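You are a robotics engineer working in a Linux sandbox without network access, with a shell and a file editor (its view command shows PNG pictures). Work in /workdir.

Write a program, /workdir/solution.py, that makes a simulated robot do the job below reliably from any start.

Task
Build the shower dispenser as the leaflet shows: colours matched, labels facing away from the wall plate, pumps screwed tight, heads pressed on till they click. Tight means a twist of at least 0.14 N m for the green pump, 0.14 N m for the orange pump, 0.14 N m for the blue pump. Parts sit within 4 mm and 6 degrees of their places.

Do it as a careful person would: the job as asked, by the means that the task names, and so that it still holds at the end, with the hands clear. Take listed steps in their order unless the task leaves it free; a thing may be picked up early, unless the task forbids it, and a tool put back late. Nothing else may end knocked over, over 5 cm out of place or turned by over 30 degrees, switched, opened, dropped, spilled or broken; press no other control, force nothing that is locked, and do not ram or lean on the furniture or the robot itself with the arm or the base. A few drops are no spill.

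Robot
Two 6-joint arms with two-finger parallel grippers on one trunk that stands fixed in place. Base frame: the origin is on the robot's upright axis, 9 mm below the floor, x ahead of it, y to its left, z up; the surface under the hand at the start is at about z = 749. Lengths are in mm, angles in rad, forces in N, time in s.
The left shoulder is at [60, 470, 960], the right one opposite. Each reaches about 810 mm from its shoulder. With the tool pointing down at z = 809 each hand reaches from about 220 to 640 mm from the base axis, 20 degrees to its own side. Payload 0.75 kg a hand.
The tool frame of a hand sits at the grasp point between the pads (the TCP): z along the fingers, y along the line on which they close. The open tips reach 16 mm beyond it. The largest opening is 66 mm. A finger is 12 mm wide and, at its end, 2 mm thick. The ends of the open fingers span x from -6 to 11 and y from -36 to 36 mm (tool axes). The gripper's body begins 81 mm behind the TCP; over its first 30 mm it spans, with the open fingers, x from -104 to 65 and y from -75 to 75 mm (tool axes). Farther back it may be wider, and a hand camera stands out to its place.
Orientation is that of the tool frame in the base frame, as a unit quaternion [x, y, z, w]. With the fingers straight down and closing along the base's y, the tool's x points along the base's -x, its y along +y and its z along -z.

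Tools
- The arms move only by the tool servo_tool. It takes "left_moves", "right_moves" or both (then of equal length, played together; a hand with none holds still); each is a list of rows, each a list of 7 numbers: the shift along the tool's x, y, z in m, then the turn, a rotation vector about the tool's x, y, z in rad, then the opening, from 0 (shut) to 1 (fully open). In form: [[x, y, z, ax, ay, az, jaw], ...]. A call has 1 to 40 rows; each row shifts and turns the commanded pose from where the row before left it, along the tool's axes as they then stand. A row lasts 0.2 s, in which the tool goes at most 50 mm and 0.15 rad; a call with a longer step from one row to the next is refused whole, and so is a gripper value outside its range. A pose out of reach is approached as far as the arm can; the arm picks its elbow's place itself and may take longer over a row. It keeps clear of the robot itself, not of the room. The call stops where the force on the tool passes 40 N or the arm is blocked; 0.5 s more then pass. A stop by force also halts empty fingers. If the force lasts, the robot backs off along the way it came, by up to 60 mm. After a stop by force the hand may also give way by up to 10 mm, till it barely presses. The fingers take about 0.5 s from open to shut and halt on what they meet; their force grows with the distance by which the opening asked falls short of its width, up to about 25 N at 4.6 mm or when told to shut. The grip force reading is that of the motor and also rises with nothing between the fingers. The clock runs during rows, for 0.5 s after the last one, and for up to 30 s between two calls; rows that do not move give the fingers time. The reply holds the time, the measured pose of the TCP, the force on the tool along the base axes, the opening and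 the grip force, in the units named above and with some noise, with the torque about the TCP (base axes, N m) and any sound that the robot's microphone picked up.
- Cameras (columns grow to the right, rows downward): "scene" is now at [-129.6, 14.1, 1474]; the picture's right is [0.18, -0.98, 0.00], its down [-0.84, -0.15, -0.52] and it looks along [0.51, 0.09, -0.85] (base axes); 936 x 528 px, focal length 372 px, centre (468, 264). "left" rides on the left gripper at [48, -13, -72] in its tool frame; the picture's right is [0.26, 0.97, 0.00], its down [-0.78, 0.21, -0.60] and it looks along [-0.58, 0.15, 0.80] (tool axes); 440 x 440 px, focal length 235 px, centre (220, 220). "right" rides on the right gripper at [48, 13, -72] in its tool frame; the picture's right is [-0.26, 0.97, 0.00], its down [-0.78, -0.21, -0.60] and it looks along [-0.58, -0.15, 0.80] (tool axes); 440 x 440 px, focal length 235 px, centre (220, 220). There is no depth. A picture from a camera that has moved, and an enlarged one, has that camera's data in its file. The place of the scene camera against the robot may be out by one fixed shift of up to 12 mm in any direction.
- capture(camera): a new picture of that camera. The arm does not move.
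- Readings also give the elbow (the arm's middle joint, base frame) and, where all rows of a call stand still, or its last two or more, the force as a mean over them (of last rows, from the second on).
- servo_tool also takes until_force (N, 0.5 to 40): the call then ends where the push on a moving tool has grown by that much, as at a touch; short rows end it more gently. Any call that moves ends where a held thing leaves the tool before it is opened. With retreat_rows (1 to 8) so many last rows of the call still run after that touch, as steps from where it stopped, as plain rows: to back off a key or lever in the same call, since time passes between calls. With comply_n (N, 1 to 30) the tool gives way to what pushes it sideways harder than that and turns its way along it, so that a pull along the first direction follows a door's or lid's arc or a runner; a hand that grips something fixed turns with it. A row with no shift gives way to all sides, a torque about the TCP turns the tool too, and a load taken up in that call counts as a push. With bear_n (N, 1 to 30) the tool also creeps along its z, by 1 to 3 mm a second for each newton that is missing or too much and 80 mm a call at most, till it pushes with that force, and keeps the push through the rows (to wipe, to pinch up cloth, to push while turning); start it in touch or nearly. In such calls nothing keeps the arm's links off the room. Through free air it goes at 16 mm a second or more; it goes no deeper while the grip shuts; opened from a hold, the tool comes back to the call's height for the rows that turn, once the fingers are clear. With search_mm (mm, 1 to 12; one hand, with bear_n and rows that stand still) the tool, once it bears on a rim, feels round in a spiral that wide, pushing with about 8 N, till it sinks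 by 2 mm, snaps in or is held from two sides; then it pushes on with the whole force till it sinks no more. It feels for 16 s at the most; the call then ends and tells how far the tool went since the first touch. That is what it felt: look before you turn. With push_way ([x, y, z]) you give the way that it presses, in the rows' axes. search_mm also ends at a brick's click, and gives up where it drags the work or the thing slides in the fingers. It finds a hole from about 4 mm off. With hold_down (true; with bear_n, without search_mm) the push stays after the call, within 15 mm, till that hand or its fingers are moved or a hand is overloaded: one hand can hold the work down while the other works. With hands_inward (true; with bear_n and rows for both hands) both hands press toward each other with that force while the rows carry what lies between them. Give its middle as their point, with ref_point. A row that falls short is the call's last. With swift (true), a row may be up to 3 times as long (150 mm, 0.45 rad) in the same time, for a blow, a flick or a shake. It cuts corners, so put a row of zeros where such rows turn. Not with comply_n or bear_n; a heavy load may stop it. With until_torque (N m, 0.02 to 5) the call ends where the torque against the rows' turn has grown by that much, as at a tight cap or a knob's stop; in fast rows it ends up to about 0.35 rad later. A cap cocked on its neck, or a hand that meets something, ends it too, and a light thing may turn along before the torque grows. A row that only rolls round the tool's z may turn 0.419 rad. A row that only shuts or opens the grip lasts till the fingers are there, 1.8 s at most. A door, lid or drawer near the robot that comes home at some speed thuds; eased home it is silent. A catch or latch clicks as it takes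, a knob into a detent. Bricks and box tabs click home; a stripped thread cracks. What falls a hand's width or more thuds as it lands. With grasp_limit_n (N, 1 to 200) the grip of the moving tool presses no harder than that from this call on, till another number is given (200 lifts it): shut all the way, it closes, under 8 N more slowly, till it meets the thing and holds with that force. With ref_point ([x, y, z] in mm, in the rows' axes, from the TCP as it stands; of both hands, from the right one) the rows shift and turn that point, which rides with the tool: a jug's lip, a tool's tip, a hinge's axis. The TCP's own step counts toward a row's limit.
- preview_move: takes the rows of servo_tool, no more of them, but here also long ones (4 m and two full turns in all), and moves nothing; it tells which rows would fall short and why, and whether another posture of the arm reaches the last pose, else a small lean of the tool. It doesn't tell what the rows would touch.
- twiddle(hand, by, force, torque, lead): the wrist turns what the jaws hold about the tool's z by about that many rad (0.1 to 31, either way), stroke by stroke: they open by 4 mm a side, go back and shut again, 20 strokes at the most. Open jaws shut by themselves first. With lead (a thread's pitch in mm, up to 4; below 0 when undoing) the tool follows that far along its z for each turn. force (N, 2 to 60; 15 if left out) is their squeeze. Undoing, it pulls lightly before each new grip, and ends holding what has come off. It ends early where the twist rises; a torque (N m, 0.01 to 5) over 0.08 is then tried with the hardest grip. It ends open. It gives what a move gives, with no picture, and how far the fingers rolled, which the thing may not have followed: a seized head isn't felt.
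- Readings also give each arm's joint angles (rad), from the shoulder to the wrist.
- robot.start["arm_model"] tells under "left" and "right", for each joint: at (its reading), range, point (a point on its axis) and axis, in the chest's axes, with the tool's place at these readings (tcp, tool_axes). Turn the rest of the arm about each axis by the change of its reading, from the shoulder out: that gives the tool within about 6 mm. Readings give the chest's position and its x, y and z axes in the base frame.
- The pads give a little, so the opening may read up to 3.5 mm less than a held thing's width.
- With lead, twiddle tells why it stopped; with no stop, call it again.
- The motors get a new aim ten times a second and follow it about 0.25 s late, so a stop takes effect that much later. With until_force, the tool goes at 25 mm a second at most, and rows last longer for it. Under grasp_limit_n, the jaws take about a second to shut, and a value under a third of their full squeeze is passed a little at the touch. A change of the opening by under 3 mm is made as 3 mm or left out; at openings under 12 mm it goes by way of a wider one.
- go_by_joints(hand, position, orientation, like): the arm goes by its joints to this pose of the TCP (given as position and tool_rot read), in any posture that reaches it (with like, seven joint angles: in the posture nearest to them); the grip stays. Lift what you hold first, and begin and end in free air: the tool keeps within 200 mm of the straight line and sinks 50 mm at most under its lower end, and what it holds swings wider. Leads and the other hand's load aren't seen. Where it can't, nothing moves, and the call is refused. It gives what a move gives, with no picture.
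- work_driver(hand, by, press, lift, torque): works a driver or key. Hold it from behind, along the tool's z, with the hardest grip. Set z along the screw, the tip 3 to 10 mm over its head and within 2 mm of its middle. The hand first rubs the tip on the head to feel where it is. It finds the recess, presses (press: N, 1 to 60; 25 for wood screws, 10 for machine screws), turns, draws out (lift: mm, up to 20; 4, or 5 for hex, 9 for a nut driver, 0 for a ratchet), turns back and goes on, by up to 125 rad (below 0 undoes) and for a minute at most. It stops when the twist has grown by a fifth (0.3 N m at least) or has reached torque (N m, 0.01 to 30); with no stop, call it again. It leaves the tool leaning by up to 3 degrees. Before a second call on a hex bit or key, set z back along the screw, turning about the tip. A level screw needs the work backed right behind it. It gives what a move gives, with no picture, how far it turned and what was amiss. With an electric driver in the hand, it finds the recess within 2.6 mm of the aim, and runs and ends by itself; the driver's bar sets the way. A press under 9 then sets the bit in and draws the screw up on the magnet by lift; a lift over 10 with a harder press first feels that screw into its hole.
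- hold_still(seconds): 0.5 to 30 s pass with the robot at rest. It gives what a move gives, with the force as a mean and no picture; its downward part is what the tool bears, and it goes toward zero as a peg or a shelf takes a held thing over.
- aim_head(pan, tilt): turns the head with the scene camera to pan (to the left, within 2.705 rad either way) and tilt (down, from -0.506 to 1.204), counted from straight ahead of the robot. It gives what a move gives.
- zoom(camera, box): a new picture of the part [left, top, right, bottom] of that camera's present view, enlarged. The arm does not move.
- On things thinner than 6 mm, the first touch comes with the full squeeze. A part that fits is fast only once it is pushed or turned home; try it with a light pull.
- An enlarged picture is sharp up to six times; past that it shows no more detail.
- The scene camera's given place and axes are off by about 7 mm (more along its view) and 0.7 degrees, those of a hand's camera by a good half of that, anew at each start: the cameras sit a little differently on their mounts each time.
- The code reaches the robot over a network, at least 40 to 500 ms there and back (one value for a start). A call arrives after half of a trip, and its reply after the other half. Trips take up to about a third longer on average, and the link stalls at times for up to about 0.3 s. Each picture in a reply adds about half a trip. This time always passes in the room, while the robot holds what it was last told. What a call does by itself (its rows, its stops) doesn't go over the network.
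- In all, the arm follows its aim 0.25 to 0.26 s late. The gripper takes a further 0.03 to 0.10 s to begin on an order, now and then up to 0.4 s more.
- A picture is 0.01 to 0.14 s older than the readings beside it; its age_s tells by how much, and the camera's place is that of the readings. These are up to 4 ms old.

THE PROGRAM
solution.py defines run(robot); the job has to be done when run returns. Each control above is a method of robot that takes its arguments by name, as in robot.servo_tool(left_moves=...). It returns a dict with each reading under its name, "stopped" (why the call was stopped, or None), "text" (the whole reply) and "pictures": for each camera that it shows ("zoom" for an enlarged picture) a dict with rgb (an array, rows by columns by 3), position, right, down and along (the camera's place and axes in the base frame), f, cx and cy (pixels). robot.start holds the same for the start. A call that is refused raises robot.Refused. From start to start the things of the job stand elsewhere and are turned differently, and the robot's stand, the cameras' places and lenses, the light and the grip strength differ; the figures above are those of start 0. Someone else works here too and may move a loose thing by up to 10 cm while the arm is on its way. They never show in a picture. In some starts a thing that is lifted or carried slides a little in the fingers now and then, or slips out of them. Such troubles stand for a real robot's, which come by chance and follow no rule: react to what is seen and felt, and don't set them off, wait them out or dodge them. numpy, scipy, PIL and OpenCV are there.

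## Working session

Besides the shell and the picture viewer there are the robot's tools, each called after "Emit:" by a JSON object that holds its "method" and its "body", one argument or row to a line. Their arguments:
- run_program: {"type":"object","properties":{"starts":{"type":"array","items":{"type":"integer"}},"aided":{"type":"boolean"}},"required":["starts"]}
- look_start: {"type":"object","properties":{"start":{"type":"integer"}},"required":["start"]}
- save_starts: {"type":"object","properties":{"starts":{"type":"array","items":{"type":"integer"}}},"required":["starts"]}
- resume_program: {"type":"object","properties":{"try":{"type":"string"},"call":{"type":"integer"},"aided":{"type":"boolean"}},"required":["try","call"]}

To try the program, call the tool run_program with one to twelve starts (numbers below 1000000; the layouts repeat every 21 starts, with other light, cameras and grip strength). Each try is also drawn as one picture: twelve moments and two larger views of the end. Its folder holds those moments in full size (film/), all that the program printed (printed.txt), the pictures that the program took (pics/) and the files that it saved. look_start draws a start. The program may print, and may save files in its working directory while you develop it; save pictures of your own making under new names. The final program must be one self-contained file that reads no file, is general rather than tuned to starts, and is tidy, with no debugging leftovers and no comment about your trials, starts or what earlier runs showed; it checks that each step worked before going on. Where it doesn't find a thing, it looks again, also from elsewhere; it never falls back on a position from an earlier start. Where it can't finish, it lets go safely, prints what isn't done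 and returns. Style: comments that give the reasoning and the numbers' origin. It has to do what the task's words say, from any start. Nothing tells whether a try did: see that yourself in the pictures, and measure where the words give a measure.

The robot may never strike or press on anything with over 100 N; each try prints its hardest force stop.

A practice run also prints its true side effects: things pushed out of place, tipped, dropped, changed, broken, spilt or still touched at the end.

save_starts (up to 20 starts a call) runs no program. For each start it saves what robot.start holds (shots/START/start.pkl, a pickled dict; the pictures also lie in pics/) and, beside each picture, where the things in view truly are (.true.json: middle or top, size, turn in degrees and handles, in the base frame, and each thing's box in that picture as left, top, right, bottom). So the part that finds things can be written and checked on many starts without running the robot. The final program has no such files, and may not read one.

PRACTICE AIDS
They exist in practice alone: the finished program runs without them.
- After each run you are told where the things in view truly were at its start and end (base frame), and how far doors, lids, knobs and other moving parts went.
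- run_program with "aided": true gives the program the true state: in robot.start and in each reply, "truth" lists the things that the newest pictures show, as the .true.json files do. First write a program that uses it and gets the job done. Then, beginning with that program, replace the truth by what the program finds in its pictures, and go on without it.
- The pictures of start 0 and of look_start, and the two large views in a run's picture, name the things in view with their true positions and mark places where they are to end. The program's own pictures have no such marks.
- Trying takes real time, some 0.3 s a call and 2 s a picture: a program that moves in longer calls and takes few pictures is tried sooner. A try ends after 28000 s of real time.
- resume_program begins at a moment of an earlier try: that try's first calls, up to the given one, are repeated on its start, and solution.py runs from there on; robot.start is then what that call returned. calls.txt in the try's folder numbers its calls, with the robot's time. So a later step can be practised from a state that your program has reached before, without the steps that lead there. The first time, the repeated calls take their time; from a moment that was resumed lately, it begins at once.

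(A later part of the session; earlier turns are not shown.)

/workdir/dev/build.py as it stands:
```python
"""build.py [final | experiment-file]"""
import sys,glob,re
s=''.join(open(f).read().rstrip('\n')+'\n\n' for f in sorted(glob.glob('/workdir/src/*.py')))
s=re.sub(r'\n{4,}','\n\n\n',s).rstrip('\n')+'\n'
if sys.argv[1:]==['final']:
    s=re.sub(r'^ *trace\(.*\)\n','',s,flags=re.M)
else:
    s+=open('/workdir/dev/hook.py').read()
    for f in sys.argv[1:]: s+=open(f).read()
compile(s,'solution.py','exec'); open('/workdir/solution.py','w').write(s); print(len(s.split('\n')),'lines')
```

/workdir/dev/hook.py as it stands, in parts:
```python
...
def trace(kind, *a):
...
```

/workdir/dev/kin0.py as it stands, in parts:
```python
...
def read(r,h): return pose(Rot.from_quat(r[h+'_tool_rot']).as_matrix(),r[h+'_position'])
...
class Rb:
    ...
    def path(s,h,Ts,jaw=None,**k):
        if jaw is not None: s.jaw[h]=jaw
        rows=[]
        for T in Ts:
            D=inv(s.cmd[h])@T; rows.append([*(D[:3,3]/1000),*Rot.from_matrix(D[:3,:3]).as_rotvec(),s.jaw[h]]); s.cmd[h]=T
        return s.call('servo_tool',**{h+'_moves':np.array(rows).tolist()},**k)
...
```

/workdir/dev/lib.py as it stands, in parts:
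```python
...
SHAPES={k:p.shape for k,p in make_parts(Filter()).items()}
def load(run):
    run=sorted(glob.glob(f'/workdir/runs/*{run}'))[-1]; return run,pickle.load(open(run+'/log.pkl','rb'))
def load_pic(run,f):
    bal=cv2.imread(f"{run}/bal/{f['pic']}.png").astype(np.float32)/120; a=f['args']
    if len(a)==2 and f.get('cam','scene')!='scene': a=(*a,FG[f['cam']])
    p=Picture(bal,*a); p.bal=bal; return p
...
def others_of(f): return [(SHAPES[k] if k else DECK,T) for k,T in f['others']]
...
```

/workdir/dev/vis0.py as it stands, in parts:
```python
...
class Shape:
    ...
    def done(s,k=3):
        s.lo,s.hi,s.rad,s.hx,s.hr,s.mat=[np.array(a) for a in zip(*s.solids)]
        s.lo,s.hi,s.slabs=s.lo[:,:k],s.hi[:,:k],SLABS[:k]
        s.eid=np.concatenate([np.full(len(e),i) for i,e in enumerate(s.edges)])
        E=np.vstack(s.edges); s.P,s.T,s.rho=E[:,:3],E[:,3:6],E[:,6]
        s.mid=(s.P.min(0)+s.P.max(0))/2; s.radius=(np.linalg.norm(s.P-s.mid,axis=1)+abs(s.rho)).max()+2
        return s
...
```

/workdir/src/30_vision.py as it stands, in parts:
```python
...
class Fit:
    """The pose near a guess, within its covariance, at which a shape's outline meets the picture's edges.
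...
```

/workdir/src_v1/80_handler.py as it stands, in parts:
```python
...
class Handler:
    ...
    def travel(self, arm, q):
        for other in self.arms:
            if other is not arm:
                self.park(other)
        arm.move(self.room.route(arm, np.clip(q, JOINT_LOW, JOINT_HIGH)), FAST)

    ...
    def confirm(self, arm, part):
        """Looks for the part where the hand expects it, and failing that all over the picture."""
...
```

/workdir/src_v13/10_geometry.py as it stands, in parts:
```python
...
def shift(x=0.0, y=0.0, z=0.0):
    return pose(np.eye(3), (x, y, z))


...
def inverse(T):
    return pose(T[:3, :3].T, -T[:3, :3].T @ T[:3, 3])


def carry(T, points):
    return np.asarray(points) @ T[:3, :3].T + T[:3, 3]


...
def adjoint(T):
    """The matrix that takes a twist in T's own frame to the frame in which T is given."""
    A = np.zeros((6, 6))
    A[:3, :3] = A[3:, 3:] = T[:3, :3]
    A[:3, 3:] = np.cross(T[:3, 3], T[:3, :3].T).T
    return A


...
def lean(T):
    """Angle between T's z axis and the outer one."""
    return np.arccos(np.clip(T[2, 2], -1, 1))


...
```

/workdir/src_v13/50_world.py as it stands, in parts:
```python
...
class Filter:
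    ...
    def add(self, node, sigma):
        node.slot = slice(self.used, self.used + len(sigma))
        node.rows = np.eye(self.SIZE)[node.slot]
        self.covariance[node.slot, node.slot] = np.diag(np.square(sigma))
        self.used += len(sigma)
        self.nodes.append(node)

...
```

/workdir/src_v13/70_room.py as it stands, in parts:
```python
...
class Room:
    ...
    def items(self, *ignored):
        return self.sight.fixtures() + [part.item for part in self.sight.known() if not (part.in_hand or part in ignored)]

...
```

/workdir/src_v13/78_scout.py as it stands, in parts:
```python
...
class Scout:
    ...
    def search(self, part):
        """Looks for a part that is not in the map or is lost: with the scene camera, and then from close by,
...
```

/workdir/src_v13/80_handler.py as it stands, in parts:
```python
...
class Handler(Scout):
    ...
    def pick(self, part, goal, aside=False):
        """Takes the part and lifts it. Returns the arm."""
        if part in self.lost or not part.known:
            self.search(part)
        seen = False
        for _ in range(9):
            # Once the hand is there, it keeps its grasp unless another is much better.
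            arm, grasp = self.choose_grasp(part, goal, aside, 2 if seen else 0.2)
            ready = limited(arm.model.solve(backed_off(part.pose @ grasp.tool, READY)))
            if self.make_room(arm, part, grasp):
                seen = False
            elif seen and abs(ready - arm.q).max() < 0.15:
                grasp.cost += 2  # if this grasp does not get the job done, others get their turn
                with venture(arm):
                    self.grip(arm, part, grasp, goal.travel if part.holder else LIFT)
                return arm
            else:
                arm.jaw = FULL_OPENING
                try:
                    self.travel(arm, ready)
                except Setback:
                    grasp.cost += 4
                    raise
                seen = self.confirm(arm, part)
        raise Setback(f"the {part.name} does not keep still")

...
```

```bash
cd /workdir && python3 - <<'E'
import sys
sys.path.insert(0,'dev'); from sub import sub
sub('src/80_handler.py','''                    self.travel(arm, ready)
                except Setback:
                    grasp.cost += 4
                    raise
                seen = self.confirm(arm, part)
''','''                    self.travel(arm, ready)
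                    seen = self.confirm(arm, part)
                except Setback:
                    grasp.cost += 4  # another grasp comes with another way there and another view
                    raise
''')
E
python3 dev/build.py; rm -rf runs/102_*/{bal,pics,film,log.pkl}; cp -r src src_v14
```

```text
2941 lines
```

Emit:
{"method": "run_program", "body": {
  "starts": [251,252,253,254,255,256,257,258,259,260]
}}

```text
start 251: the program ran to its end; ended at 1398 s after 831 calls; force stops 0; side effects: none; picture: runs/103_start251/film.png
truly, at the start (base frame, mm): dispenser bracket middle [605.0, -80.0, 776.0], turned 67.0 degrees; shampoo bottle middle [664.0, 295.0, 813.0], turned 15.0 degrees; green collar middle [398.0, -36.0, 745.0], turned 153.0 degrees; conditioner bottle middle [495.0, 134.0, 813.0], turned 8.0 degrees; orange collar middle [581.0, 284.0, 745.0], turned 36.0 degrees; body wash bottle middle [620.0, 125.0, 813.0], turned 75.0 degrees; blue collar middle [273.0, 389.0, 745.0], turned 68.0 degrees; neck plate middle [357.0, 149.0, 749.0], turned -115.0 degrees; green pump middle [465.0, -286.0, 752.0], turned -106.0 degrees; green pump head middle [443.0, -206.0, 750.0], turned -89.0 degrees; orange pump middle [473.0, -495.0, 753.0], turned 0.0 degrees; orange pump head middle [396.0, -387.0, 750.0], turned -75.0 degrees; blue pump middle [430.0, -148.0, 753.0], turned 2.0 degrees; blue pump head middle [551.0, -366.0, 750.0], turned 30.0 degrees
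truly, at the end (base frame, mm): dispenser bracket middle [318.0, 141.0, 776.0], turned 90.0 degrees; shampoo bottle middle [320.0, 66.0, 817.0], turned 89.0 degrees; green collar middle [321.0, 66.0, 868.0], turned 161.0 degrees; conditioner bottle middle [321.0, 141.0, 817.0], turned 89.0 degrees; orange collar middle [320.0, 141.0, 868.0], turned 13.0 degrees; body wash bottle middle [320.0, 216.0, 817.0], turned 89.0 degrees; blue collar middle [320.0, 216.0, 868.0], turned 69.0 degrees; neck plate middle [320.0, 141.0, 856.0], turned -90.0 degrees; green pump middle [320.0, 66.0, 838.0], turned 130.0 degrees; green pump head middle [331.0, 65.0, 913.0], turned 88.0 degrees; orange pump middle [321.0, 141.0, 838.0], turned -72.0 degrees; orange pump head middle [332.0, 141.0, 913.0], turned 90.0 degrees; blue pump middle [320.0, 216.0, 838.0], turned 20.0 degrees; blue pump head middle [332.0, 216.0, 914.0], turned 90.0 degrees
Trying to stand the bracket within reach: the plate has moved
The dispenser is built.

start 252: the program ran to its end; ended at 1227 s after 790 calls; force stops 0; side effects: none; picture: runs/103_start252/film.png
truly, at the start (base frame, mm): dispenser bracket middle [467.0, 45.0, 779.0], turned -80.0 degrees; shampoo bottle middle [637.0, 193.0, 817.0], turned 9.0 degrees; green collar middle [504.0, 286.0, 749.0], turned -119.0 degrees; conditioner bottle middle [523.0, 372.0, 817.0], turned 148.0 degrees; orange collar middle [549.0, 521.0, 749.0], turned 156.0 degrees; body wash bottle middle [620.0, 100.0, 817.0], turned -71.0 degrees; blue collar middle [622.0, 287.0, 749.0], turned -38.0 degrees; neck plate middle [323.0, 164.0, 752.0], turned -93.0 degrees; green pump middle [266.0, -256.0, 756.0], turned -169.0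 degrees; green pump head middle [370.0, -319.0, 753.0], turned -121.0 degrees; orange pump middle [364.0, -22.0, 756.0], turned -7.0 degrees; orange pump head middle [326.0, -242.0, 753.0], turned 128.0 degrees; blue pump middle [478.0, -169.0, 756.0], turned 177.0 degrees; blue pump head middle [306.0, -92.0, 753.0], turned 150.0 degrees
truly, at the end (base frame, mm): dispenser bracket middle [373.0, 183.0, 779.0], turned 118.0 degrees; shampoo bottle middle [410.0, 119.0, 821.0], turned 118.0 degrees; green collar middle [411.0, 120.0, 872.0], turned 118.0 degrees; conditioner bottle middle [375.0, 184.0, 821.0], turned 118.0 degrees; orange collar middle [375.0, 185.0, 872.0], turned -62.0 degrees; body wash bottle middle [339.0, 251.0, 821.0], turned 117.0 degrees; blue collar middle [340.0, 251.0, 872.0], turned -25.0 degrees; neck plate middle [375.0, 185.0, 859.0], turned -62.0 degrees; green pump middle [410.0, 119.0, 841.0], turned 103.0 degrees; green pump head middle [421.0, 124.0, 917.0], turned 117.0 degrees; orange pump middle [375.0, 184.0, 841.0], turned 47.0 degrees; orange pump head middle [385.0, 190.0, 917.0], turned 118.0 degrees; blue pump middle [339.0, 251.0, 841.0], turned 43.0 degrees; blue pump head middle [350.0, 256.0, 917.0], turned 118.0 degrees
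The dispenser is built.

start 253: the program ran to its end; ended at 1475 s after 778 calls; force stops 0; side effects: none; picture: runs/103_start253/film.png
truly, at the start (base frame, mm): dispenser bracket middle [586.0, -101.0, 766.0], turned 116.0 degrees; shampoo bottle middle [567.0, 359.0, 804.0], turned -20.0 degrees; green collar middle [632.0, 240.0, 736.0], turned -168.0 degrees; conditioner bottle middle [548.0, 80.0, 804.0], turned 163.0 degrees; orange collar middle [400.0, 301.0, 736.0], turned -175.0 degrees; body wash bottle middle [451.0, 124.0, 804.0], turned -92.0 degrees; blue collar middle [309.0, 330.0, 736.0], turned 23.0 degrees; neck plate middle [304.0, 81.0, 739.0], turned -86.0 degrees; green pump middle [375.0, -308.0, 743.0], turned 152.0 degrees; green pump head middle [465.0, -212.0, 740.0], turned -39.0 degrees; orange pump middle [365.0, -185.0, 744.0], turned -89.0 degrees; orange pump head middle [455.0, -275.0, 740.0], turned 73.0 degrees; blue pump middle [330.0, -367.0, 743.0], turned 133.0 degrees; blue pump head middle [406.0, -26.0, 740.0], turned 151.0 degrees; dispenser leaflet middle [789.0, -147.0, 864.0], turned -88.0 degrees
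truly, at the end (base frame, mm): dispenser bracket middle [335.0, 117.0, 766.0], turned 88.0 degrees; shampoo bottle middle [334.0, 41.0, 808.0], turned 88.0 degrees; green collar middle [334.0, 41.0, 859.0], turned 150.0 degrees; conditioner bottle middle [336.0, 117.0, 808.0], turned 88.0 degrees; orange collar middle [337.0, 117.0, 859.0], turned -45.0 degrees; body wash bottle middle [340.0, 191.0, 808.0], turned 87.0 degrees; blue collar middle [340.0, 191.0, 859.0], turned -130.0 degrees; neck plate middle [337.0, 116.0, 846.0], turned -92.0 degrees; green pump middle [334.0, 41.0, 828.0], turned -93.0 degrees; green pump head middle [345.0, 40.0, 904.0], turned 87.0 degrees; orange pump middle [336.0, 117.0, 829.0], turned 31.0 degrees; orange pump head middle [348.0, 116.0, 904.0], turned 89.0 degrees; blue pump middle [340.0, 191.0, 828.0], turned -106.0 degrees; blue pump head middle [351.0, 191.0, 904.0], turned 89.0 degrees
Trying to screw the green pump tight: the dispenser has turned along
The dispenser is built.

start 254: the program ran to its end; ended at 1630 s after 871 calls; force stops 0; side effects: none; picture: runs/103_start254/film.png
truly, at the start (base frame, mm): dispenser bracket middle [583.0, 32.0, 767.0], turned -101.0 degrees; shampoo bottle middle [419.0, 307.0, 804.0], turned -10.0 degrees; green collar middle [247.0, 452.0, 736.0], turned 160.0 degrees; conditioner bottle middle [541.0, 396.0, 804.0], turned 35.0 degrees; orange collar middle [322.0, 119.0, 736.0], turned 164.0 degrees; body wash bottle middle [585.0, 225.0, 804.0], turned 30.0 degrees; blue collar middle [481.0, 104.0, 736.0], turned -23.0 degrees; neck plate middle [449.0, -84.0, 740.0], turned -108.0 degrees; green pump middle [395.0, -123.0, 751.0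], turned 79.0 degrees; green pump head middle [424.0, 230.0, 741.0], turned 155.0 degrees; orange pump middle [398.0, -247.0, 744.0], turned 16.0 degrees; orange pump head middle [604.0, -178.0, 741.0], turned -12.0 degrees; blue pump middle [592.0, -312.0, 744.0], turned 97.0 degrees; blue pump head middle [402.0, -356.0, 741.0], turned 12.0 degrees
truly, at the end (base frame, mm): dispenser bracket middle [322.0, 117.0, 767.0], turned -88.0 degrees; shampoo bottle middle [316.0, 192.0, 808.0], turned -88.0 degrees; green collar middle [317.0, 192.0, 859.0], turned 163.0 degrees; conditioner bottle middle [320.0, 116.0, 808.0], turned -88.0 degrees; orange collar middle [320.0, 116.0, 859.0], turned -16.0 degrees; body wash bottle middle [323.0, 41.0, 808.0], turned -88.0 degrees; blue collar middle [324.0, 42.0, 859.0], turned -21.0 degrees; neck plate middle [320.0, 116.0, 847.0], turned 93.0 degrees; green pump middle [316.0, 192.0, 829.0], turned -117.0 degrees; green pump head middle [305.0, 192.0, 904.0], turned -88.0 degrees; orange pump middle [320.0, 116.0, 829.0], turned -119.0 degrees; orange pump head middle [308.0, 115.0, 905.0], turned -86.0 degrees; blue pump middle [323.0, 41.0, 829.0], turned -103.0 degrees; blue pump head middle [311.0, 41.0, 904.0], turned -86.0 degrees
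The dispenser is built.

start 255: the program ran to its end; ended at 1566 s after 857 calls; force stops 0; side effects: none; picture: runs/103_start255/film.png
truly, at the start (base frame, mm): dispenser bracket middle [416.0, 90.0, 775.0], turned -82.0 degrees; shampoo bottle middle [302.0, 292.0, 813.0], turned -64.0 degrees; green collar middle [220.0, 137.0, 745.0], turned 170.0 degrees; conditioner bottle middle [327.0, 478.0, 813.0], turned 151.0 degrees; orange collar middle [211.0, 297.0, 745.0], turned -116.0 degrees; body wash bottle middle [562.0, 160.0, 813.0], turned 51.0 degrees; blue collar middle [489.0, 379.0, 745.0], turned 140.0 degrees; neck plate middle [298.0, -2.0, 748.0], turned -104.0 degrees; green pump middle [462.0, -454.0, 752.0], turned 178.0 degrees; green pump head middle [375.0, -193.0, 749.0], turned -145.0 degrees; orange pump middle [242.0, -93.0, 753.0], turned 77.0 degrees; orange pump head middle [627.0, -61.0, 749.0], turned 90.0 degrees; blue pump middle [290.0, -104.0, 761.0], turned -151.0 degrees; blue pump head middle [399.0, -306.0, 749.0], turned -169.0 degrees
truly, at the end (base frame, mm): dispenser bracket middle [374.0, 126.0, 775.0], turned 60.0 degrees; shampoo bottle middle [338.0, 60.0, 817.0], turned 59.0 degrees; green collar middle [339.0, 59.0, 868.0], turned -80.0 degrees; conditioner bottle middle [376.0, 125.0, 817.0], turned 59.0 degrees; orange collar middle [376.0, 125.0, 868.0], turned 149.0 degrees; body wash bottle middle [413.0, 190.0, 817.0], turned 59.0 degrees; blue collar middle [414.0, 190.0, 868.0], turned 164.0 degrees; neck plate middle [376.0, 126.0, 855.0], turned 60.0 degrees; green pump middle [338.0, 60.0, 837.0], turned 163.0 degrees; green pump head middle [348.0, 54.0, 913.0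], turned 60.0 degrees; orange pump middle [376.0, 125.0, 838.0], turned -2.0 degrees; orange pump head middle [386.0, 120.0, 913.0], turned 61.0 degrees; blue pump middle [413.0, 190.0, 838.0], turned 87.0 degrees; blue pump head middle [423.0, 184.0, 913.0], turned 61.0 degrees
The dispenser is built.

start 256: the program ran to its end; ended at 1547 s after 845 calls; force stops 0; side effects: none; picture: runs/103_start256/film.png
truly, at the start (base frame, mm): dispenser bracket middle [475.0, -60.0, 768.0], turned 1.0 degrees; shampoo bottle middle [317.0, 155.0, 806.0], turned -155.0 degrees; green collar middle [505.0, -179.0, 738.0], turned -7.0 degrees; conditioner bottle middle [406.0, 153.0, 806.0], turned 103.0 degrees; orange collar middle [566.0, 38.0, 738.0], turned -86.0 degrees; body wash bottle middle [372.0, 57.0, 806.0], turned -108.0 degrees; blue collar middle [493.0, 267.0, 738.0], turned 118.0 degrees; neck plate middle [367.0, -225.0, 741.0], turned -129.0 degrees; green pump middle [411.0, -592.0, 745.0], turned -169.0 degrees; green pump head middle [323.0, -520.0, 742.0], turned 158.0 degrees; orange pump middle [511.0, -194.0, 747.0], turned -27.0 degrees; orange pump head middle [565.0, -404.0, 742.0], turned 65.0 degrees; blue pump middle [320.0, -536.0, 754.0], turned -69.0 degrees; blue pump head middle [501.0, -245.0, 742.0], turned 112.0 degrees; dispenser leaflet middle [736.0, -159.0, 866.0], turned -88.0 degrees
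truly, at the end (base frame, mm): dispenser bracket middle [322.0, -145.0, 768.0], turned -89.0 degrees; shampoo bottle middle [319.0, -70.0, 810.0], turned -90.0 degrees; green collar middle [319.0, -70.0, 861.0], turned 17.0 degrees; conditioner bottle middle [320.0, -145.0, 810.0], turned -90.0 degrees; orange collar middle [320.0, -145.0, 861.0], turned -118.0 degrees; body wash bottle middle [321.0, -220.0, 810.0], turned -91.0 degrees; blue collar middle [321.0, -220.0, 861.0], turned 127.0 degrees; neck plate middle [320.0, -145.0, 848.0], turned -89.0 degrees; green pump middle [319.0, -70.0, 830.0], turned -148.0 degrees; green pump head middle [307.0, -71.0, 906.0], turned -88.0 degrees; orange pump middle [320.0, -145.0, 830.0], turned -4.0 degrees; orange pump head middle [309.0, -145.0, 906.0], turned -90.0 degrees; blue pump middle [321.0, -220.0, 830.0], turned -24.0 degrees; blue pump head middle [310.0, -221.0, 906.0], turned -88.0 degrees
Trying to stand the bracket within reach: the right arm was stopped: stopped in row 4 (right hand): the held thing left the tool; the commanded pose is now the measured one
Trying to stand the bracket within reach: the plate has moved
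The dispenser is built.

start 257: the program ran to its end; ended at 1314 s after 787 calls; force stops 0; side effects: none; picture: runs/103_start257/film.png
truly, at the start (base frame, mm): dispenser bracket middle [400.0, 127.0, 771.0], turned 148.0 degrees; shampoo bottle middle [582.0, 125.0, 809.0], turned 141.0 degrees; green collar middle [598.0, 265.0, 741.0], turned -168.0 degrees; conditioner bottle middle [569.0, 468.0, 809.0], turned -14.0 degrees; orange collar middle [309.0, 450.0, 741.0], turned -38.0 degrees; body wash bottle middle [387.0, 565.0, 809.0], turned -153.0 degrees; blue collar middle [388.0, 306.0, 741.0], turned 55.0 degrees; neck plate middle [420.0, -124.0, 744.0], turned 10.0 degrees; green pump middle [539.0, -438.0, 748.0], turned 157.0 degrees; green pump head middle [417.0, -381.0, 745.0], turned 25.0 degrees; orange pump middle [383.0, -166.0, 755.0], turned -112.0 degrees; orange pump head middle [360.0, -16.0, 745.0], turned 97.0 degrees; blue pump middle [483.0, -402.0, 748.0], turned 126.0 degrees; blue pump head middle [554.0, -336.0, 745.0], turned 120.0 degrees
truly, at the end (base frame, mm): dispenser bracket middle [361.0, 165.0, 771.0], turned 120.0 degrees; shampoo bottle middle [398.0, 101.0, 813.0], turned 120.0 degrees; green collar middle [399.0, 101.0, 864.0], turned 175.0 degrees; conditioner bottle middle [362.0, 166.0, 813.0], turned 119.0 degrees; orange collar middle [362.0, 167.0, 864.0], turned 172.0 degrees; body wash bottle middle [325.0, 231.0, 813.0], turned 118.0 degrees; blue collar middle [324.0, 232.0, 864.0], turned 71.0 degrees; neck plate middle [362.0, 166.0, 851.0], turned -60.0 degrees; green pump middle [398.0, 101.0, 833.0], turned -123.0 degrees; green pump head middle [408.0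, 106.0, 909.0], turned 119.0 degrees; orange pump middle [362.0, 166.0, 833.0], turned -109.0 degrees; orange pump head middle [372.0, 172.0, 909.0], turned 120.0 degrees; blue pump middle [325.0, 231.0, 833.0], turned -119.0 degrees; blue pump head middle [335.0, 237.0, 909.0], turned 120.0 degrees
The dispenser is built.

start 258: the program ran to its end; ended at 1683 s after 526 calls; force stops 0; side effects: none; picture: runs/103_start258/film.png
truly, at the start (base frame, mm): dispenser bracket middle [381.0, -89.0, 769.0], turned 84.0 degrees; shampoo bottle middle [568.0, 443.0, 806.0], turned 81.0 degrees; green collar middle [345.0, 302.0, 738.0], turned -141.0 degrees; conditioner bottle middle [249.0, 367.0, 806.0], turned -113.0 degrees; orange collar middle [520.0, 199.0, 738.0], turned 139.0 degrees; body wash bottle middle [488.0, 102.0, 806.0], turned 176.0 degrees; blue collar middle [476.0, -25.0, 738.0], turned 174.0 degrees; neck plate middle [241.0, 123.0, 742.0], turned 85.0 degrees; green pump middle [293.0, -125.0, 745.0], turned 137.0 degrees; green pump head middle [334.0, -275.0, 743.0], turned 13.0 degrees; orange pump middle [408.0, -414.0, 745.0], turned -47.0 degrees; orange pump head middle [356.0, -412.0, 743.0], turned 91.0 degrees; blue pump middle [582.0, -289.0, 746.0], turned 157.0 degrees; blue pump head middle [332.0, 117.0, 743.0], turned 95.0 degrees
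truly, at the end (base frame, mm): dispenser bracket middle [319.0, 308.0, 773.0], turned 97.0 degrees; shampoo bottle middle [568.0, 443.0, 806.0], turned 81.0 degrees; conditioner bottle middle [240.0, 366.0, 806.0], turned -103.0 degrees; orange collar middle [520.0, 199.0, 738.0], turned 139.0 degrees; body wash bottle middle [488.0, 102.0, 806.0], turned 176.0 degrees; blue collar middle [476.0, -25.0, 738.0], turned 174.0 degrees; neck plate middle [241.0, 123.0, 742.0], turned 85.0 degrees; green pump middle [293.0, -125.0, 745.0], turned 137.0 degrees; green pump head middle [334.0, -275.0, 743.0], turned 13.0 degrees; orange pump middle [408.0, -414.0, 745.0], turned -47.0 degrees; orange pump head middle [356.0, -412.0, 743.0], turned 91.0 degrees; blue pump middle [582.0, -289.0, 746.0], turned 157.0 degrees; blue pump head middle [331.0, 117.0, 743.0], turned 96.0 degrees
Trying to stand the bracket within reach: the left arm was stopped: stopped in row 38 (left hand): the held thing left the tool; the commanded pose is now the measured one
Trying to stand the bracket within reach: the green collar is nowhere to be seen
Trying to stand the bracket within reach: the green collar is not where it was
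Trying to stand the bracket within reach: the green collar is nowhere to be seen
Trying to stand the bracket within reach: the green collar is nowhere to be seen
Trying to stand the bracket within reach: the green collar is nowhere to be seen
Trying to stand the bracket within reach: the green collar is nowhere to be seen
Trying to stand the bracket within reach: the green collar is not where it was
Trying to stand the bracket within reach: the bracket is not where it was
Not done: stand the bracket within reach, put the green bottle in, put the orange bottle in, put the blue bottle in, put the neck plate on, put the green collar on, put the orange collar on, put the blue collar on, put the green pump in, put the orange pump in, put the blue pump in, screw the green pump tight, screw the orange pump tight, screw the blue pump tight, press the green head on, press the orange head on, press the blue head on

start 259: the program ran to its end; ended at 1898 s after 924 calls; force stops 0; side effects: none; picture: runs/103_start259/film.png
truly, at the start (base frame, mm): dispenser bracket middle [500.0, 5.0, 777.0], turned -89.0 degrees; shampoo bottle middle [557.0, 211.0, 814.0], turned -53.0 degrees; green collar middle [473.0, 179.0, 746.0], turned -14.0 degrees; conditioner bottle middle [532.0, 323.0, 814.0], turned 104.0 degrees; body wash bottle middle [633.0, -37.0, 814.0], turned -90.0 degrees; blue collar middle [403.0, 296.0, 746.0], turned 107.0 degrees; neck plate middle [357.0, 99.0, 750.0], turned 91.0 degrees; green pump middle [627.0, -320.0, 754.0], turned -133.0 degrees; green pump head middle [415.0, -290.0, 751.0], turned 45.0 degrees; orange pump middle [354.0, -333.0, 754.0], turned 1.0 degrees; orange pump head middle [310.0, -98.0,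 751.0], turned 162.0 degrees; blue pump middle [315.0, -19.0, 754.0], turned -147.0 degrees; blue pump head middle [631.0, -148.0, 751.0], turned 14.0 degrees
truly, at the end (base frame, mm): dispenser bracket middle [435.0, 416.0, 777.0], turned 14.0 degrees; shampoo bottle middle [363.0, 396.0, 818.0], turned 14.0 degrees; green collar middle [363.0, 396.0, 869.0], turned -132.0 degrees; conditioner bottle middle [436.0, 415.0, 818.0], turned 13.0 degrees; orange collar middle [435.0, 414.0, 869.0], turned -126.0 degrees; body wash bottle middle [508.0, 432.0, 818.0], turned 13.0 degrees; blue collar middle [508.0, 432.0, 869.0], turned -165.0 degrees; neck plate middle [436.0, 415.0, 857.0], turned -166.0 degrees; green pump middle [363.0, 396.0, 839.0], turned 92.0 degrees; green pump head middle [366.0, 385.0, 915.0], turned 14.0 degrees; orange pump middle [436.0, 415.0, 839.0], turned 15.0 degrees; orange pump head middle [438.0, 404.0, 915.0], turned 15.0 degrees; blue pump middle [508.0, 432.0, 839.0], turned 70.0 degrees; blue pump head middle [511.0, 421.0, 914.0], turned 15.0 degrees
Trying to press the green head on: the green head has moved
The dispenser is built.

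start 260: the program ran to its end; ended at 1585 s after 844 calls; force stops 0; side effects: none; picture: runs/103_start260/film.png
truly, at the start (base frame, mm): dispenser bracket middle [553.0, -83.0, 774.0], turned 104.0 degrees; shampoo bottle middle [593.0, 234.0, 812.0], turned -6.0 degrees; green collar middle [412.0, 137.0, 744.0], turned -20.0 degrees; conditioner bottle middle [341.0, 225.0, 812.0], turned -8.0 degrees; orange collar middle [418.0, 335.0, 744.0], turned -57.0 degrees; body wash bottle middle [558.0, 89.0, 812.0], turned -165.0 degrees; blue collar middle [645.0, 385.0, 744.0], turned -7.0 degrees; neck plate middle [333.0, -12.0, 747.0], turned 113.0 degrees; green pump middle [228.0, -452.0, 751.0], turned 5.0 degrees; green pump head middle [532.0, -278.0, 748.0], turned -99.0 degrees; orange pump middle [326.0, -256.0, 751.0], turned -58.0 degrees; orange pump head middle [390.0, -544.0, 748.0], turned -32.0 degrees; blue pump middle [385.0, -378.0, 751.0], turned -175.0 degrees
truly, at the end (base frame, mm): dispenser bracket middle [407.0, -198.0, 774.0], turned -150.0 degrees; shampoo bottle middle [469.0, -158.0, 816.0], turned -150.0 degrees; green collar middle [470.0, -158.0, 867.0], turned -107.0 degrees; conditioner bottle middle [405.0, -196.0, 816.0], turned -151.0 degrees; orange collar middle [406.0, -196.0, 867.0], turned 6.0 degrees; body wash bottle middle [340.0, -234.0, 816.0], turned -151.0 degrees; blue collar middle [341.0, -234.0, 867.0], turned 66.0 degrees; neck plate middle [406.0, -196.0, 854.0], turned -150.0 degrees; green pump middle [469.0, -158.0, 836.0], turned -91.0 degrees; green pump head middle [464.0, -148.0, 912.0], turned -150.0 degrees; orange pump middle [405.0, -196.0, 836.0],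 turned 110.0 degrees; orange pump head middle [399.0, -186.0, 912.0], turned -149.0 degrees; blue pump middle [340.0, -234.0, 836.0], turned -57.0 degrees; blue pump head middle [334.0, -224.0, 912.0], turned -149.0 degrees
Trying to put the blue collar on: the blue collar has moved
The dispenser is built.
```

```bash
cd /workdir && grep -v " mv \|STAGE" runs/103_start258/trace.txt | awk '$1>=39' | cut -c1-200 | awk '!/look l|look r/ || NR<32' | head -64; ls runs/103_start258 | grep state | tr '\n' ' '
```

```text
 39    98   look l bbo:0.79 br:0.72 bco:0.76
 39    98   LABEL 20 20
 39    98   SITE 8.311530185917038 [480. 360.] -30.00000000000003
 39    98  plan bracket left w 3 at [353.1 -32.1 786.1] tilt 20 q [1.  0.9 1.2 0.3 0.8 2.3] cost 1.2
 41   110   look l bbo:0.73 pl:0.48 gpu:0.72 gco:0.81 bco:0.85 bhe:0.84 br:0.75 br:0.75
 41   110  plan bracket left w 3 at [351.8 -32.2 786.5] tilt 20 q [1.  0.9 1.2 0.3 0.8 2.3] cost 0.4
 44   113   look l br:0.71
 47   118  gripped bracket 3.2 of 3 force 26.1
 49   120   look l br:0.43 br:0.61!13 gpu:0.80 bco:0.86 bhe:0.82 in hand [  5.2  -0.8 -23.2   0.6   2.3   1.2]
 49   120  bring bracket GOAL [480.  360.  732.9] -30
 50   131    < servo_tool stopped in row 38 (left hand): the held thing left the tool; the commanded pose is now the measured one ['heard: thud', 'stopped in row 38 (left hand): the held thing left th
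 50   131 SETBACK the left arm was stopped: stopped in row 38 (left hand): the held thing left the tool; the commanded pose is now the measured one ['place_bracket', 'bring', 'carry_on', 'travel', 'hu
 61   148   look s gbo:0.88 obo:0.14!29 obo:0.81 bbo:0.85 br:0.23 br:0.20 pl:0.86 gpu:0.83 opu:0.77 bpu:0.84 gco:0.00 gco:0.05!22 oco:0.86 bco:0.85 ghe:0.87 ohe:0.76 bhe:0.86 LOST ['br', 'gco']
 67   148   look s gbo:0.87 obo:0.81 bbo:0.85 br:0.24 br:0.26!13 pl:0.86 gpu:0.82 opu:0.78 bpu:0.85 gco:0.00 gco:0.04!21 oco:0.87 bco:0.86 ghe:0.87 ohe:0.73 bhe:0.87 +br:0.64 LOST ['gco']
 67   148   SITE 7.694437639117088 [480. 360.] -30.00000000000003
 67   148  plan bracket left w 3 at [337.8 324.9 792.2] tilt 25 q [ 0.5  0.5  1.9  0.1  1.2 -1.1] cost 0.6
 67   148   ASIDE green collar
 73   148   look s gbo:0.88 obo:0.82 bbo:0.86 br:0.65 pl:0.86 gpu:0.82 opu:0.77 bpu:0.85 oco:0.87 bco:0.87 ghe:0.87 ohe:0.76 bhe:0.87
 73   148   SEARCH green collar [376.2 266.2 742.7]
 75   180   look l gbo:0.85 obo:0.56 br:0.23 br:0.29 gco:0.00 gco:0.00 LOST ['gco']
 76   180   SEARCH green collar [305.  217.5 742.7]
 78   190   look l obo:0.60 br:0.28!12 br:0.22!14 pl:0.73
 79   190   SEARCH green collar [200.   22.5 742.7]
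 81   198   look l bbo:0.87 pl:0.67 gpu:0.81 bhe:0.87
 82   198   SEARCH green collar [383.8 356.2 742.7]
 86   221   look l obo:0.18 obo:0.18 bbo:0.80 br:0.18!21 br:0.28 gco:0.00 gco:0.00 bhe:0.01 bhe:0.02 LOST ['obo', 'gco', 'bhe']
 88   221   SEARCH green collar [338.8 431.2 742.7]
 90   232   look l gbo:0.85 obo:0.55 br:0.22 br:0.26!17 LOST ['br']
 90   232   SEARCH green collar [ 578.8 -348.8  742.7]
 94   251   look r bpu:0.82
 94   251   SEARCH green collar [192.5 480.  742.7]
 98   262   SEARCH green collar [192.5 255.  742.7]
102   275   SEARCH green collar [650.  513.8 742.7]
107   297   SEARCH green collar [368.8 273.8 742.7]
111   307   SEARCH green collar [ 485.  -386.2  742.7]
115   330   SEARCH green collar [376.2 367.5 742.7]
119   342   SEARCH green collar [ 361.2 -461.2  742.7]
122   354   SEARCH green collar [207.5  60.  742.7]
125   360   SEARCH green collar [421.2 577.5 742.7]
129   383   SEARCH green collar [ 192.5 -165.   742.7]
133   403 SETBACK the green collar is nowhere to be seen ['place_bracket', 'bring', 'pick', 'make_room', 'put_aside', 'pick', 'search']
140   408   look s gbo:0.88 obo:0.82 bbo:0.86 br:0.67 pl:0.86 gpu:0.82 opu:0.78 bpu:0.85 oco:0.87 bco:0.87 ghe:0.87 ohe:0.73 bhe:0.88
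140   408   SITE 7.688265423943168 [480. 360.] 150.0
140   408  plan bracket left w 3 at [342.7 327.1 784.1] tilt 25 q [ 0.4  0.5  1.9  0.1  1.2 -1.1] cost 0.6
140   408   ASIDE green collar
146   408   look s gbo:0.88 obo:0.82 bbo:0.86 br:0.68 pl:0.86 gpu:0.81 opu:0.78 bpu:0.85 oco:0.87 bco:0.87 ghe:0.87 ohe:0.74 bhe:0.88
146   408   SEARCH green collar [376.2 266.2 742.2]
148   430  plan green collar left w 37 at [324.5 226.2 783.6] tilt 44 q [ 1.1  0.5  2.2 -1.1  0.9  2.1] cost 1.7
152   445 SETBACK the green collar is not where it was ['place_bracket', 'bring', 'pick', 'make_room', 'put_aside', 'pick', 'confirm']
160   459   look s gbo:0.87 obo:0.82 bbo:0.87 br:0.66 pl:0.86 gpu:0.81 opu:0.79 bpu:0.85 gco:0.05 gco:0.06 oco:0.87 bco:0.87 ghe:0.87 ohe:0.74 bhe:0.88 LOST ['gco']
160   459   SITE 6.846102192668308 [440. 340.] 165.0
160   459  plan bracket left w 3 at [344.  327.6 782.3] tilt 25 q [ 0.4  0.5  1.9  0.1  1.2 -1.1] cost 0.6
160   459   ASIDE green collar
166   459   look s gbo:0.88 obo:0.82 bbo:0.87 br:0.66 pl:0.86 gpu:0.82 opu:0.78 bpu:0.85 gco:0.05 gco:0.06 oco:0.87 bco:0.87 ghe:0.87 ohe:0.75 bhe:0.88 LOST ['gco']
166   459   SEARCH green collar [376.2 266.2 742.2]
169   482   SEARCH green collar [305.  217.5 742.2]
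172   490   SEARCH green collar [380.  288.8 742.2]
176   504   SEARCH green collar [205.6  82.5 742.2]
179   513   SEARCH green collar [361.2 416.2 742.2]
183   526   SEARCH green collar [ 196.2 -525.   742.2]
187   544   SEARCH green collar [ 563.8 -345.   742.2]
189   548   SEARCH green collar [ 192.5 -285.   742.2]
191   552   SEARCH green collar [620.  498.8 742.2]
196   570   SEARCH green collar [552.5 120.  742.2]
state_039.pkl state_050.pkl state_133.pkl state_152.pkl state_226.pkl state_300.pkl state_374.pkl state_451.pkl state_506.pkl state_518.pkl state_526.pkl 
```

View /workdir/runs/103_start258/film.png

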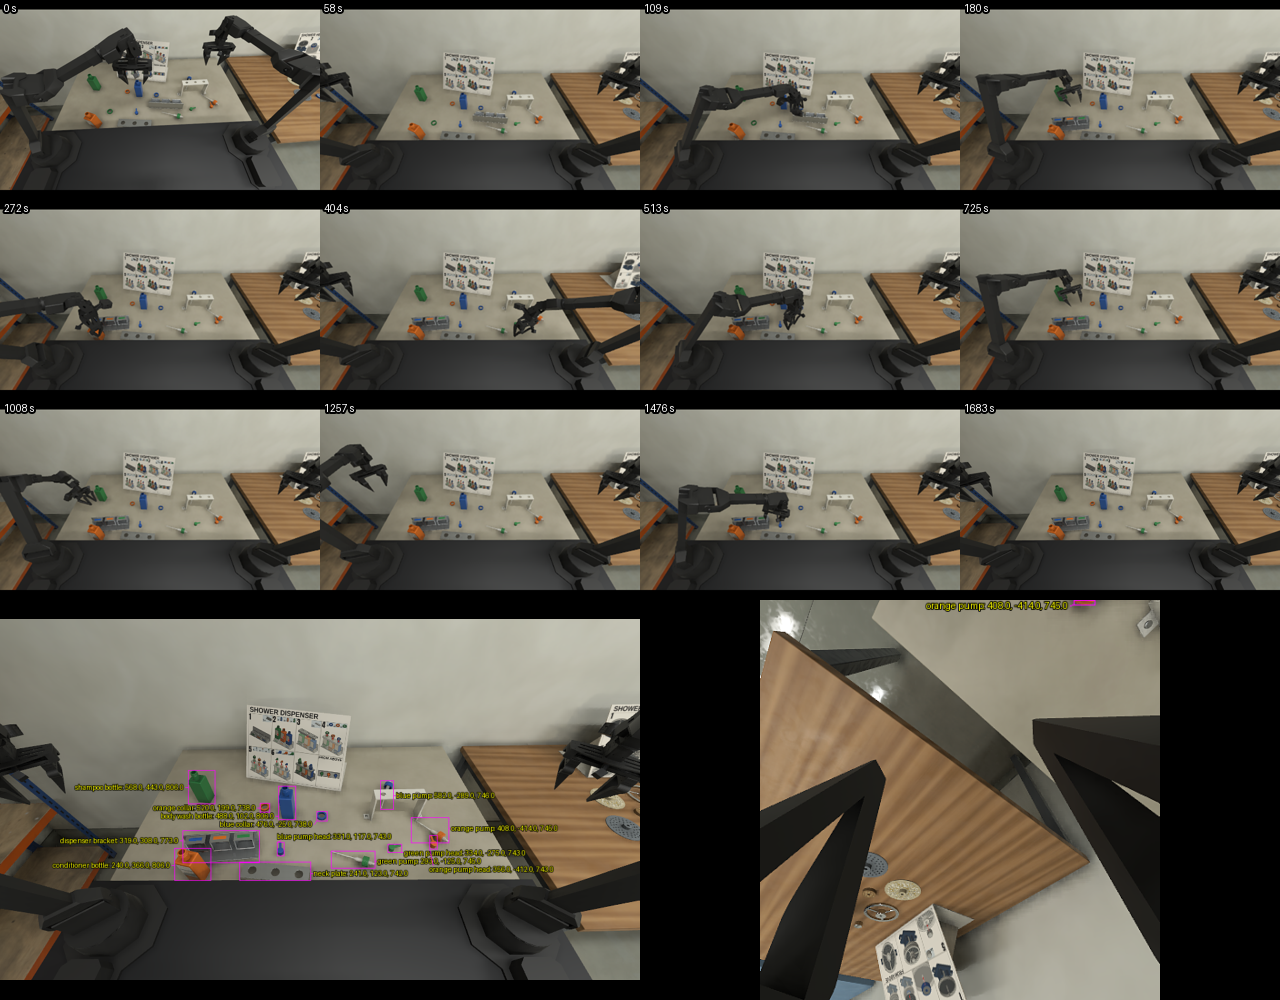

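```bash
cd /workdir && cat > dev/t25.py <<'E'
import glob,re,collections
import numpy as np
R=collections.defaultdict(list)
for f in sorted(glob.glob('runs/*/trace.txt')):
    if int(f[5:8])<60: continue
    L=open(f).read().split('\n')
    for i,l in enumerate(L):
        m=re.search(r'gripped (?:\w+ )?(bracket|bottle|plate|collar|pump|head) ([\d.]+) of',l)
        if not m or float(m[2])<1.2: continue
        seq=[];out='ok'
        for l2 in L[i+1:i+200]:
            if 'gripped' in l2 or 'STAGE' in l2 or ' plan ' in l2: break
            h=re.search(r'in hand \[(.*)\]',l2)
            if h: seq.append(np.array(h[1].split(),float))
            if 'SETBACK' in l2: out='LEFT' if 'left the' in l2 else 'slip' if 'slipped' in l2 else 'other'; w='carry' if 'carry_on' in l2 else 'grip' if "'grip'" in l2 else ''; out+=w; break
        R[m[1]].append((f[5:8]+f[14:18],l[:4],seq,out))
for k,v in R.items():
    print(k,len(v),collections.Counter(x[3] for x in v))
    z=np.array([x[2][0][2] for x in v if x[2]]); print('  first z',np.percentile(z,[0,1,3,10,50]).round(1))
    print('  big:',[(x[0],round(x[2][0][2]),round(x[2][-1][2]),x[3]) for x in v if x[2] and x[2][0][2]<-7][:12])
    print('  left:',[(x[0],round(x[2][0][2]) if x[2] else None) for x in v if x[3]=='LEFTcarry'][:14])
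E
python3 dev/t25.py; tail -22 runs/103_start258/trace.txt | cut -c1-200 | grep -v STAGE
```

```text
pump 437 Counter({'ok': 418, 'other': 12, 'LEFT': 2, 'slip': 2, 'LEFTcarry': 1, 'slipgrip': 1, 'othercarry': 1})
  first z [-14.6  -6.2  -2.   -1.4  -0.3]
  big: [('06279/t', -9, -9, 'ok'), ('088191/', -9, -10, 'ok'), ('088197/', -15, -15, 'ok'), ('100212/', -8, -8, 'ok')]
  left: [('06596/t', -1)]
bracket 110 Counter({'ok': 107, 'slipgrip': 1, 'LEFT': 1, 'LEFTcarry': 1})
  first z [-25.5 -21.8  -5.2  -0.9   0.7]
  big: [('06278/t', -26, -27, 'ok'), ('103258/', -23, -23, 'LEFTcarry')]
  left: [('103258/', -23)]
bottle 458 Counter({'ok': 444, 'other': 5, 'slip': 3, 'LEFTcarry': 2, 'slipgrip': 2, 'LEFTgrip': 1, 'LEFT': 1})
  first z [-30.7 -20.8  -8.7  -0.6   0.6]
  big: [('06169/t', -7, -8, 'ok'), ('06170/t', -15, -14, 'ok'), ('06597/t', -17, -16, 'ok'), ('086182/', -10, -7, 'other'), ('086185/', -20, -20, 'ok'), ('088193/', -20, -21, 'ok'), ('088198/', -22, -21, 'ok'), ('089208/', -19, -19, 'ok'), ('100225/', -16, -16, 'ok'), ('100225/', -19, -35, 'ok'), ('100227/', -24, -24, 'ok'), ('100230/', -30, -29, 'LEFT')]
  left: [('06588/t', 1), ('102243/', 1)]
plate 183 Counter({'ok': 169, 'other': 7, 'LEFT': 5, 'LEFTcarry': 2})
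  first z [-2.1 -1.7 -1.6 -1.1  0.1]
  big: []
  left: [('089207/', -1), ('103256/', -1)]
collar 325 Counter({'ok': 319, 'other': 6})
  first z [-3.4 -2.8 -2.1 -1.1  0. ]
  big: []
  left: []
head 387 Counter({'ok': 379, 'other': 7, 'slip': 1})
  first z [-10.   -3.1  -1.7  -1.    0.3]
  big: [('06582/t', -9, -9, 'ok'), ('086187/', -10, -10, 'ok')]
  left: []
499  1591   SEARCH green collar [335.  386.2 743.1]
501  1610     mv l   [376. 404. 869.] miss [-1.4  0.  -0.7] [ 1  1  3 -2  1  2] F [1 0 5] op 66.0
502  1610   look l gbo:0.82 br:0.25 br:0.15!19 pl:0.59 gco:0.36 gco:0.67 oco:0.80 LOST ['br']
502  1610  plan green collar left w 37 at [331.6 180.3 765.4] tilt 39 q [ 1.1  0.6  2.  -1.   0.8  2.3] cost 1.9
504  1627     mv l   [310. 168. 836.] miss [ 1.  -0.4  0. ] [-2  3 -6  3  4 -5] F [ 0 -1  5] op 66.0
505  1627   look l +gco:0.56 bbo:0.84 br:0.33 br:0.28 oco:0.82 bhe:0.82 gco:0.00!16 gco:0.00!14 LOST ['gco']
506  1627   look l oco:0.79 gco:0.00 gco:0.00 LOST ['gco']
506  1627 SETBACK the green collar is not where it was ['place_bracket', 'bring', 'pick', 'make_room', 'put_aside', 'pick', 'confirm']
508  1642     mv l   [ 301.  640. 1058.] miss [ 1.2 -1.1 -2.4] [ 4  6  2  2 -1 -2] F [ 3  1 -7] op 66.0
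514  1642   look s gbo:0.88 obo:0.82 bbo:0.86 br:0.70 pl:0.85 gpu:0.83 opu:0.77 bpu:0.85 gco:0.00!12 gco:0.01!23 oco:0.86 bco:0.87 ghe:0.87 ohe:0.77 bhe:0.88 LOST ['gco']
514  1642   SITE 6.845401876745184 [440. 340.] 165.0
514  1642  plan bracket left w 3 at [344.7 327.7 782.5] tilt 25 q [ 0.4  0.5  1.9  0.1  1.2 -1.1] cost 0.6
516  1663     mv l   [362. 310. 859.] miss [ 0.5 -0.2  0.6] [-1  0 -2  2  2  2] F [-8  3  3] op 66.0
517  1663   look l obo:0.56 bbo:0.86 pl:0.58 gco:0.15!17 gco:0.65 oco:0.58 bhe:0.80 br:0.39 br:0.18!23
518  1663   look l obo:0.56 pl:0.58 gco:0.58 bhe:0.79 br:0.41 br:0.19!26
518  1663 SETBACK the bracket is not where it was ['place_bracket', 'bring', 'pick', 'confirm']
520  1680     mv l   [ 300.  642. 1060.] miss [-0.4  1.  -0.3] [-5  1  0  2 -1 -9] F [8 6 4] op 66.0
526  1680   look s gbo:0.87 obo:0.82 bbo:0.87 br:0.70 pl:0.85 gpu:0.82 opu:0.78 bpu:0.84 gco:0.00 oco:0.86 bco:0.87 ghe:0.87 ohe:0.77 bhe:0.88 LOST ['gco']
```

```bash
cd /workdir/dev && cat > t26.py <<'E'
from lib import *
run,D=load('103_start258'); done=set(); np.set_printoptions(precision=1)
for f in D['fits']:
    if f['part'][0]!='bracket' or int(f['pic'])<67 or f['pic'] in done or f['seen']<100 or (f['cam']=='scene' and int(f['pic'])>80): continue
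    if not(int(f['pic'])<100 or int(f['pic'])>500): continue
    done.add(f['pic']); pic=load_pic(run,f); sh=SHAPES[f['part']]; T=f['campose']@f['guess']; out=[]
    for sig in ([5,5,5,.1,.1,.05],[10,10,8,.15,.15,.1]):
        root=adjoint(inverse(T)@shift(*carry(T,sh.middle)))*np.array(sig)
        a=Fit(pic,sh,f['guess'],f['cov']+root@root.T,others_of(f)); P=f['campose']@a.pose
        out+=['| %.2f !%.0f'%(a.quality,a.surprise),carry(P,sh.middle),'%.0f'%np.degrees(lean(P))]
    print(f['pic'],f['cam'],'%.2f'%f['quality'],*out)
E
python3 t26.py; cd ..; python3 dev/bal.py 3 0.8 runs/103_start258/bal/{075,086,517}.png; grep -n "def confirm" -A12 src/78_scout.py
```

```text
067 scene 0.24 | 0.38 !14 [ 315.9   43.6 1069.7] 17 | 0.18 !14 [ 323.7   54.3 1073.7] 13
073 scene 0.65 | 0.67 !4 [354.5 321.1 768.2] 23 | 0.39 !2 [362.8 324.6 764.4] 17
075 left 0.23 | 0.38 !6 [355.  326.9 756.2] 31 | 0.24 !13 [329.4 318.  757.9] 30
078 left 0.28 | 0.21 !33 [327.8 331.4 768. ] 34 | 0.22 !10 [329.3 331.9 764.5] 29
086 left 0.18 | 0.41 !31 [333.3 330.9 767.2] 42 | 0.41 !15 [327.8 331.  760.2] 42
090 left 0.22 | 0.29 !16 [344.  337.2 757.6] 19 | 0.35 !18 [323.5 323.5 772.2] 42
097 left 0.42 | 0.50 !2 [357.7 330.3 759.8] 25 | 0.29 !9 [352.2 322.  756.2] 37
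502 left 0.25 | 0.44 !14 [355.5 323.6 742.4] 29 | 0.25 !22 [333.8 332.1 737.8] 49
517 left 0.39 | 0.39 !14 [351.2 328.3 747.3] 34 | 0.42 !21 [344.8 303.  738.2] 44
518 left 0.41 | 0.45 !5 [356.8 326.8 752.5] 28 | 0.24 !20 [332.3 304.8 749.9] 12
157:    def confirm(self, arm, part):
158-        """Looks for the part where the hand expects it, and failing that all over the picture."""
159-        picture, verdicts = self.look(arm, [part])
160-        if verdicts[part] or self.look(arm, [part], part.surroundings(12))[1][part]:
161-            return True
162-        if not self.sight.find(arm.camera, picture, part, part.rests):
163-            self.lost.add(part)
164-            raise Setback(f"the {part.name} is not where it was")
165-        return False
```

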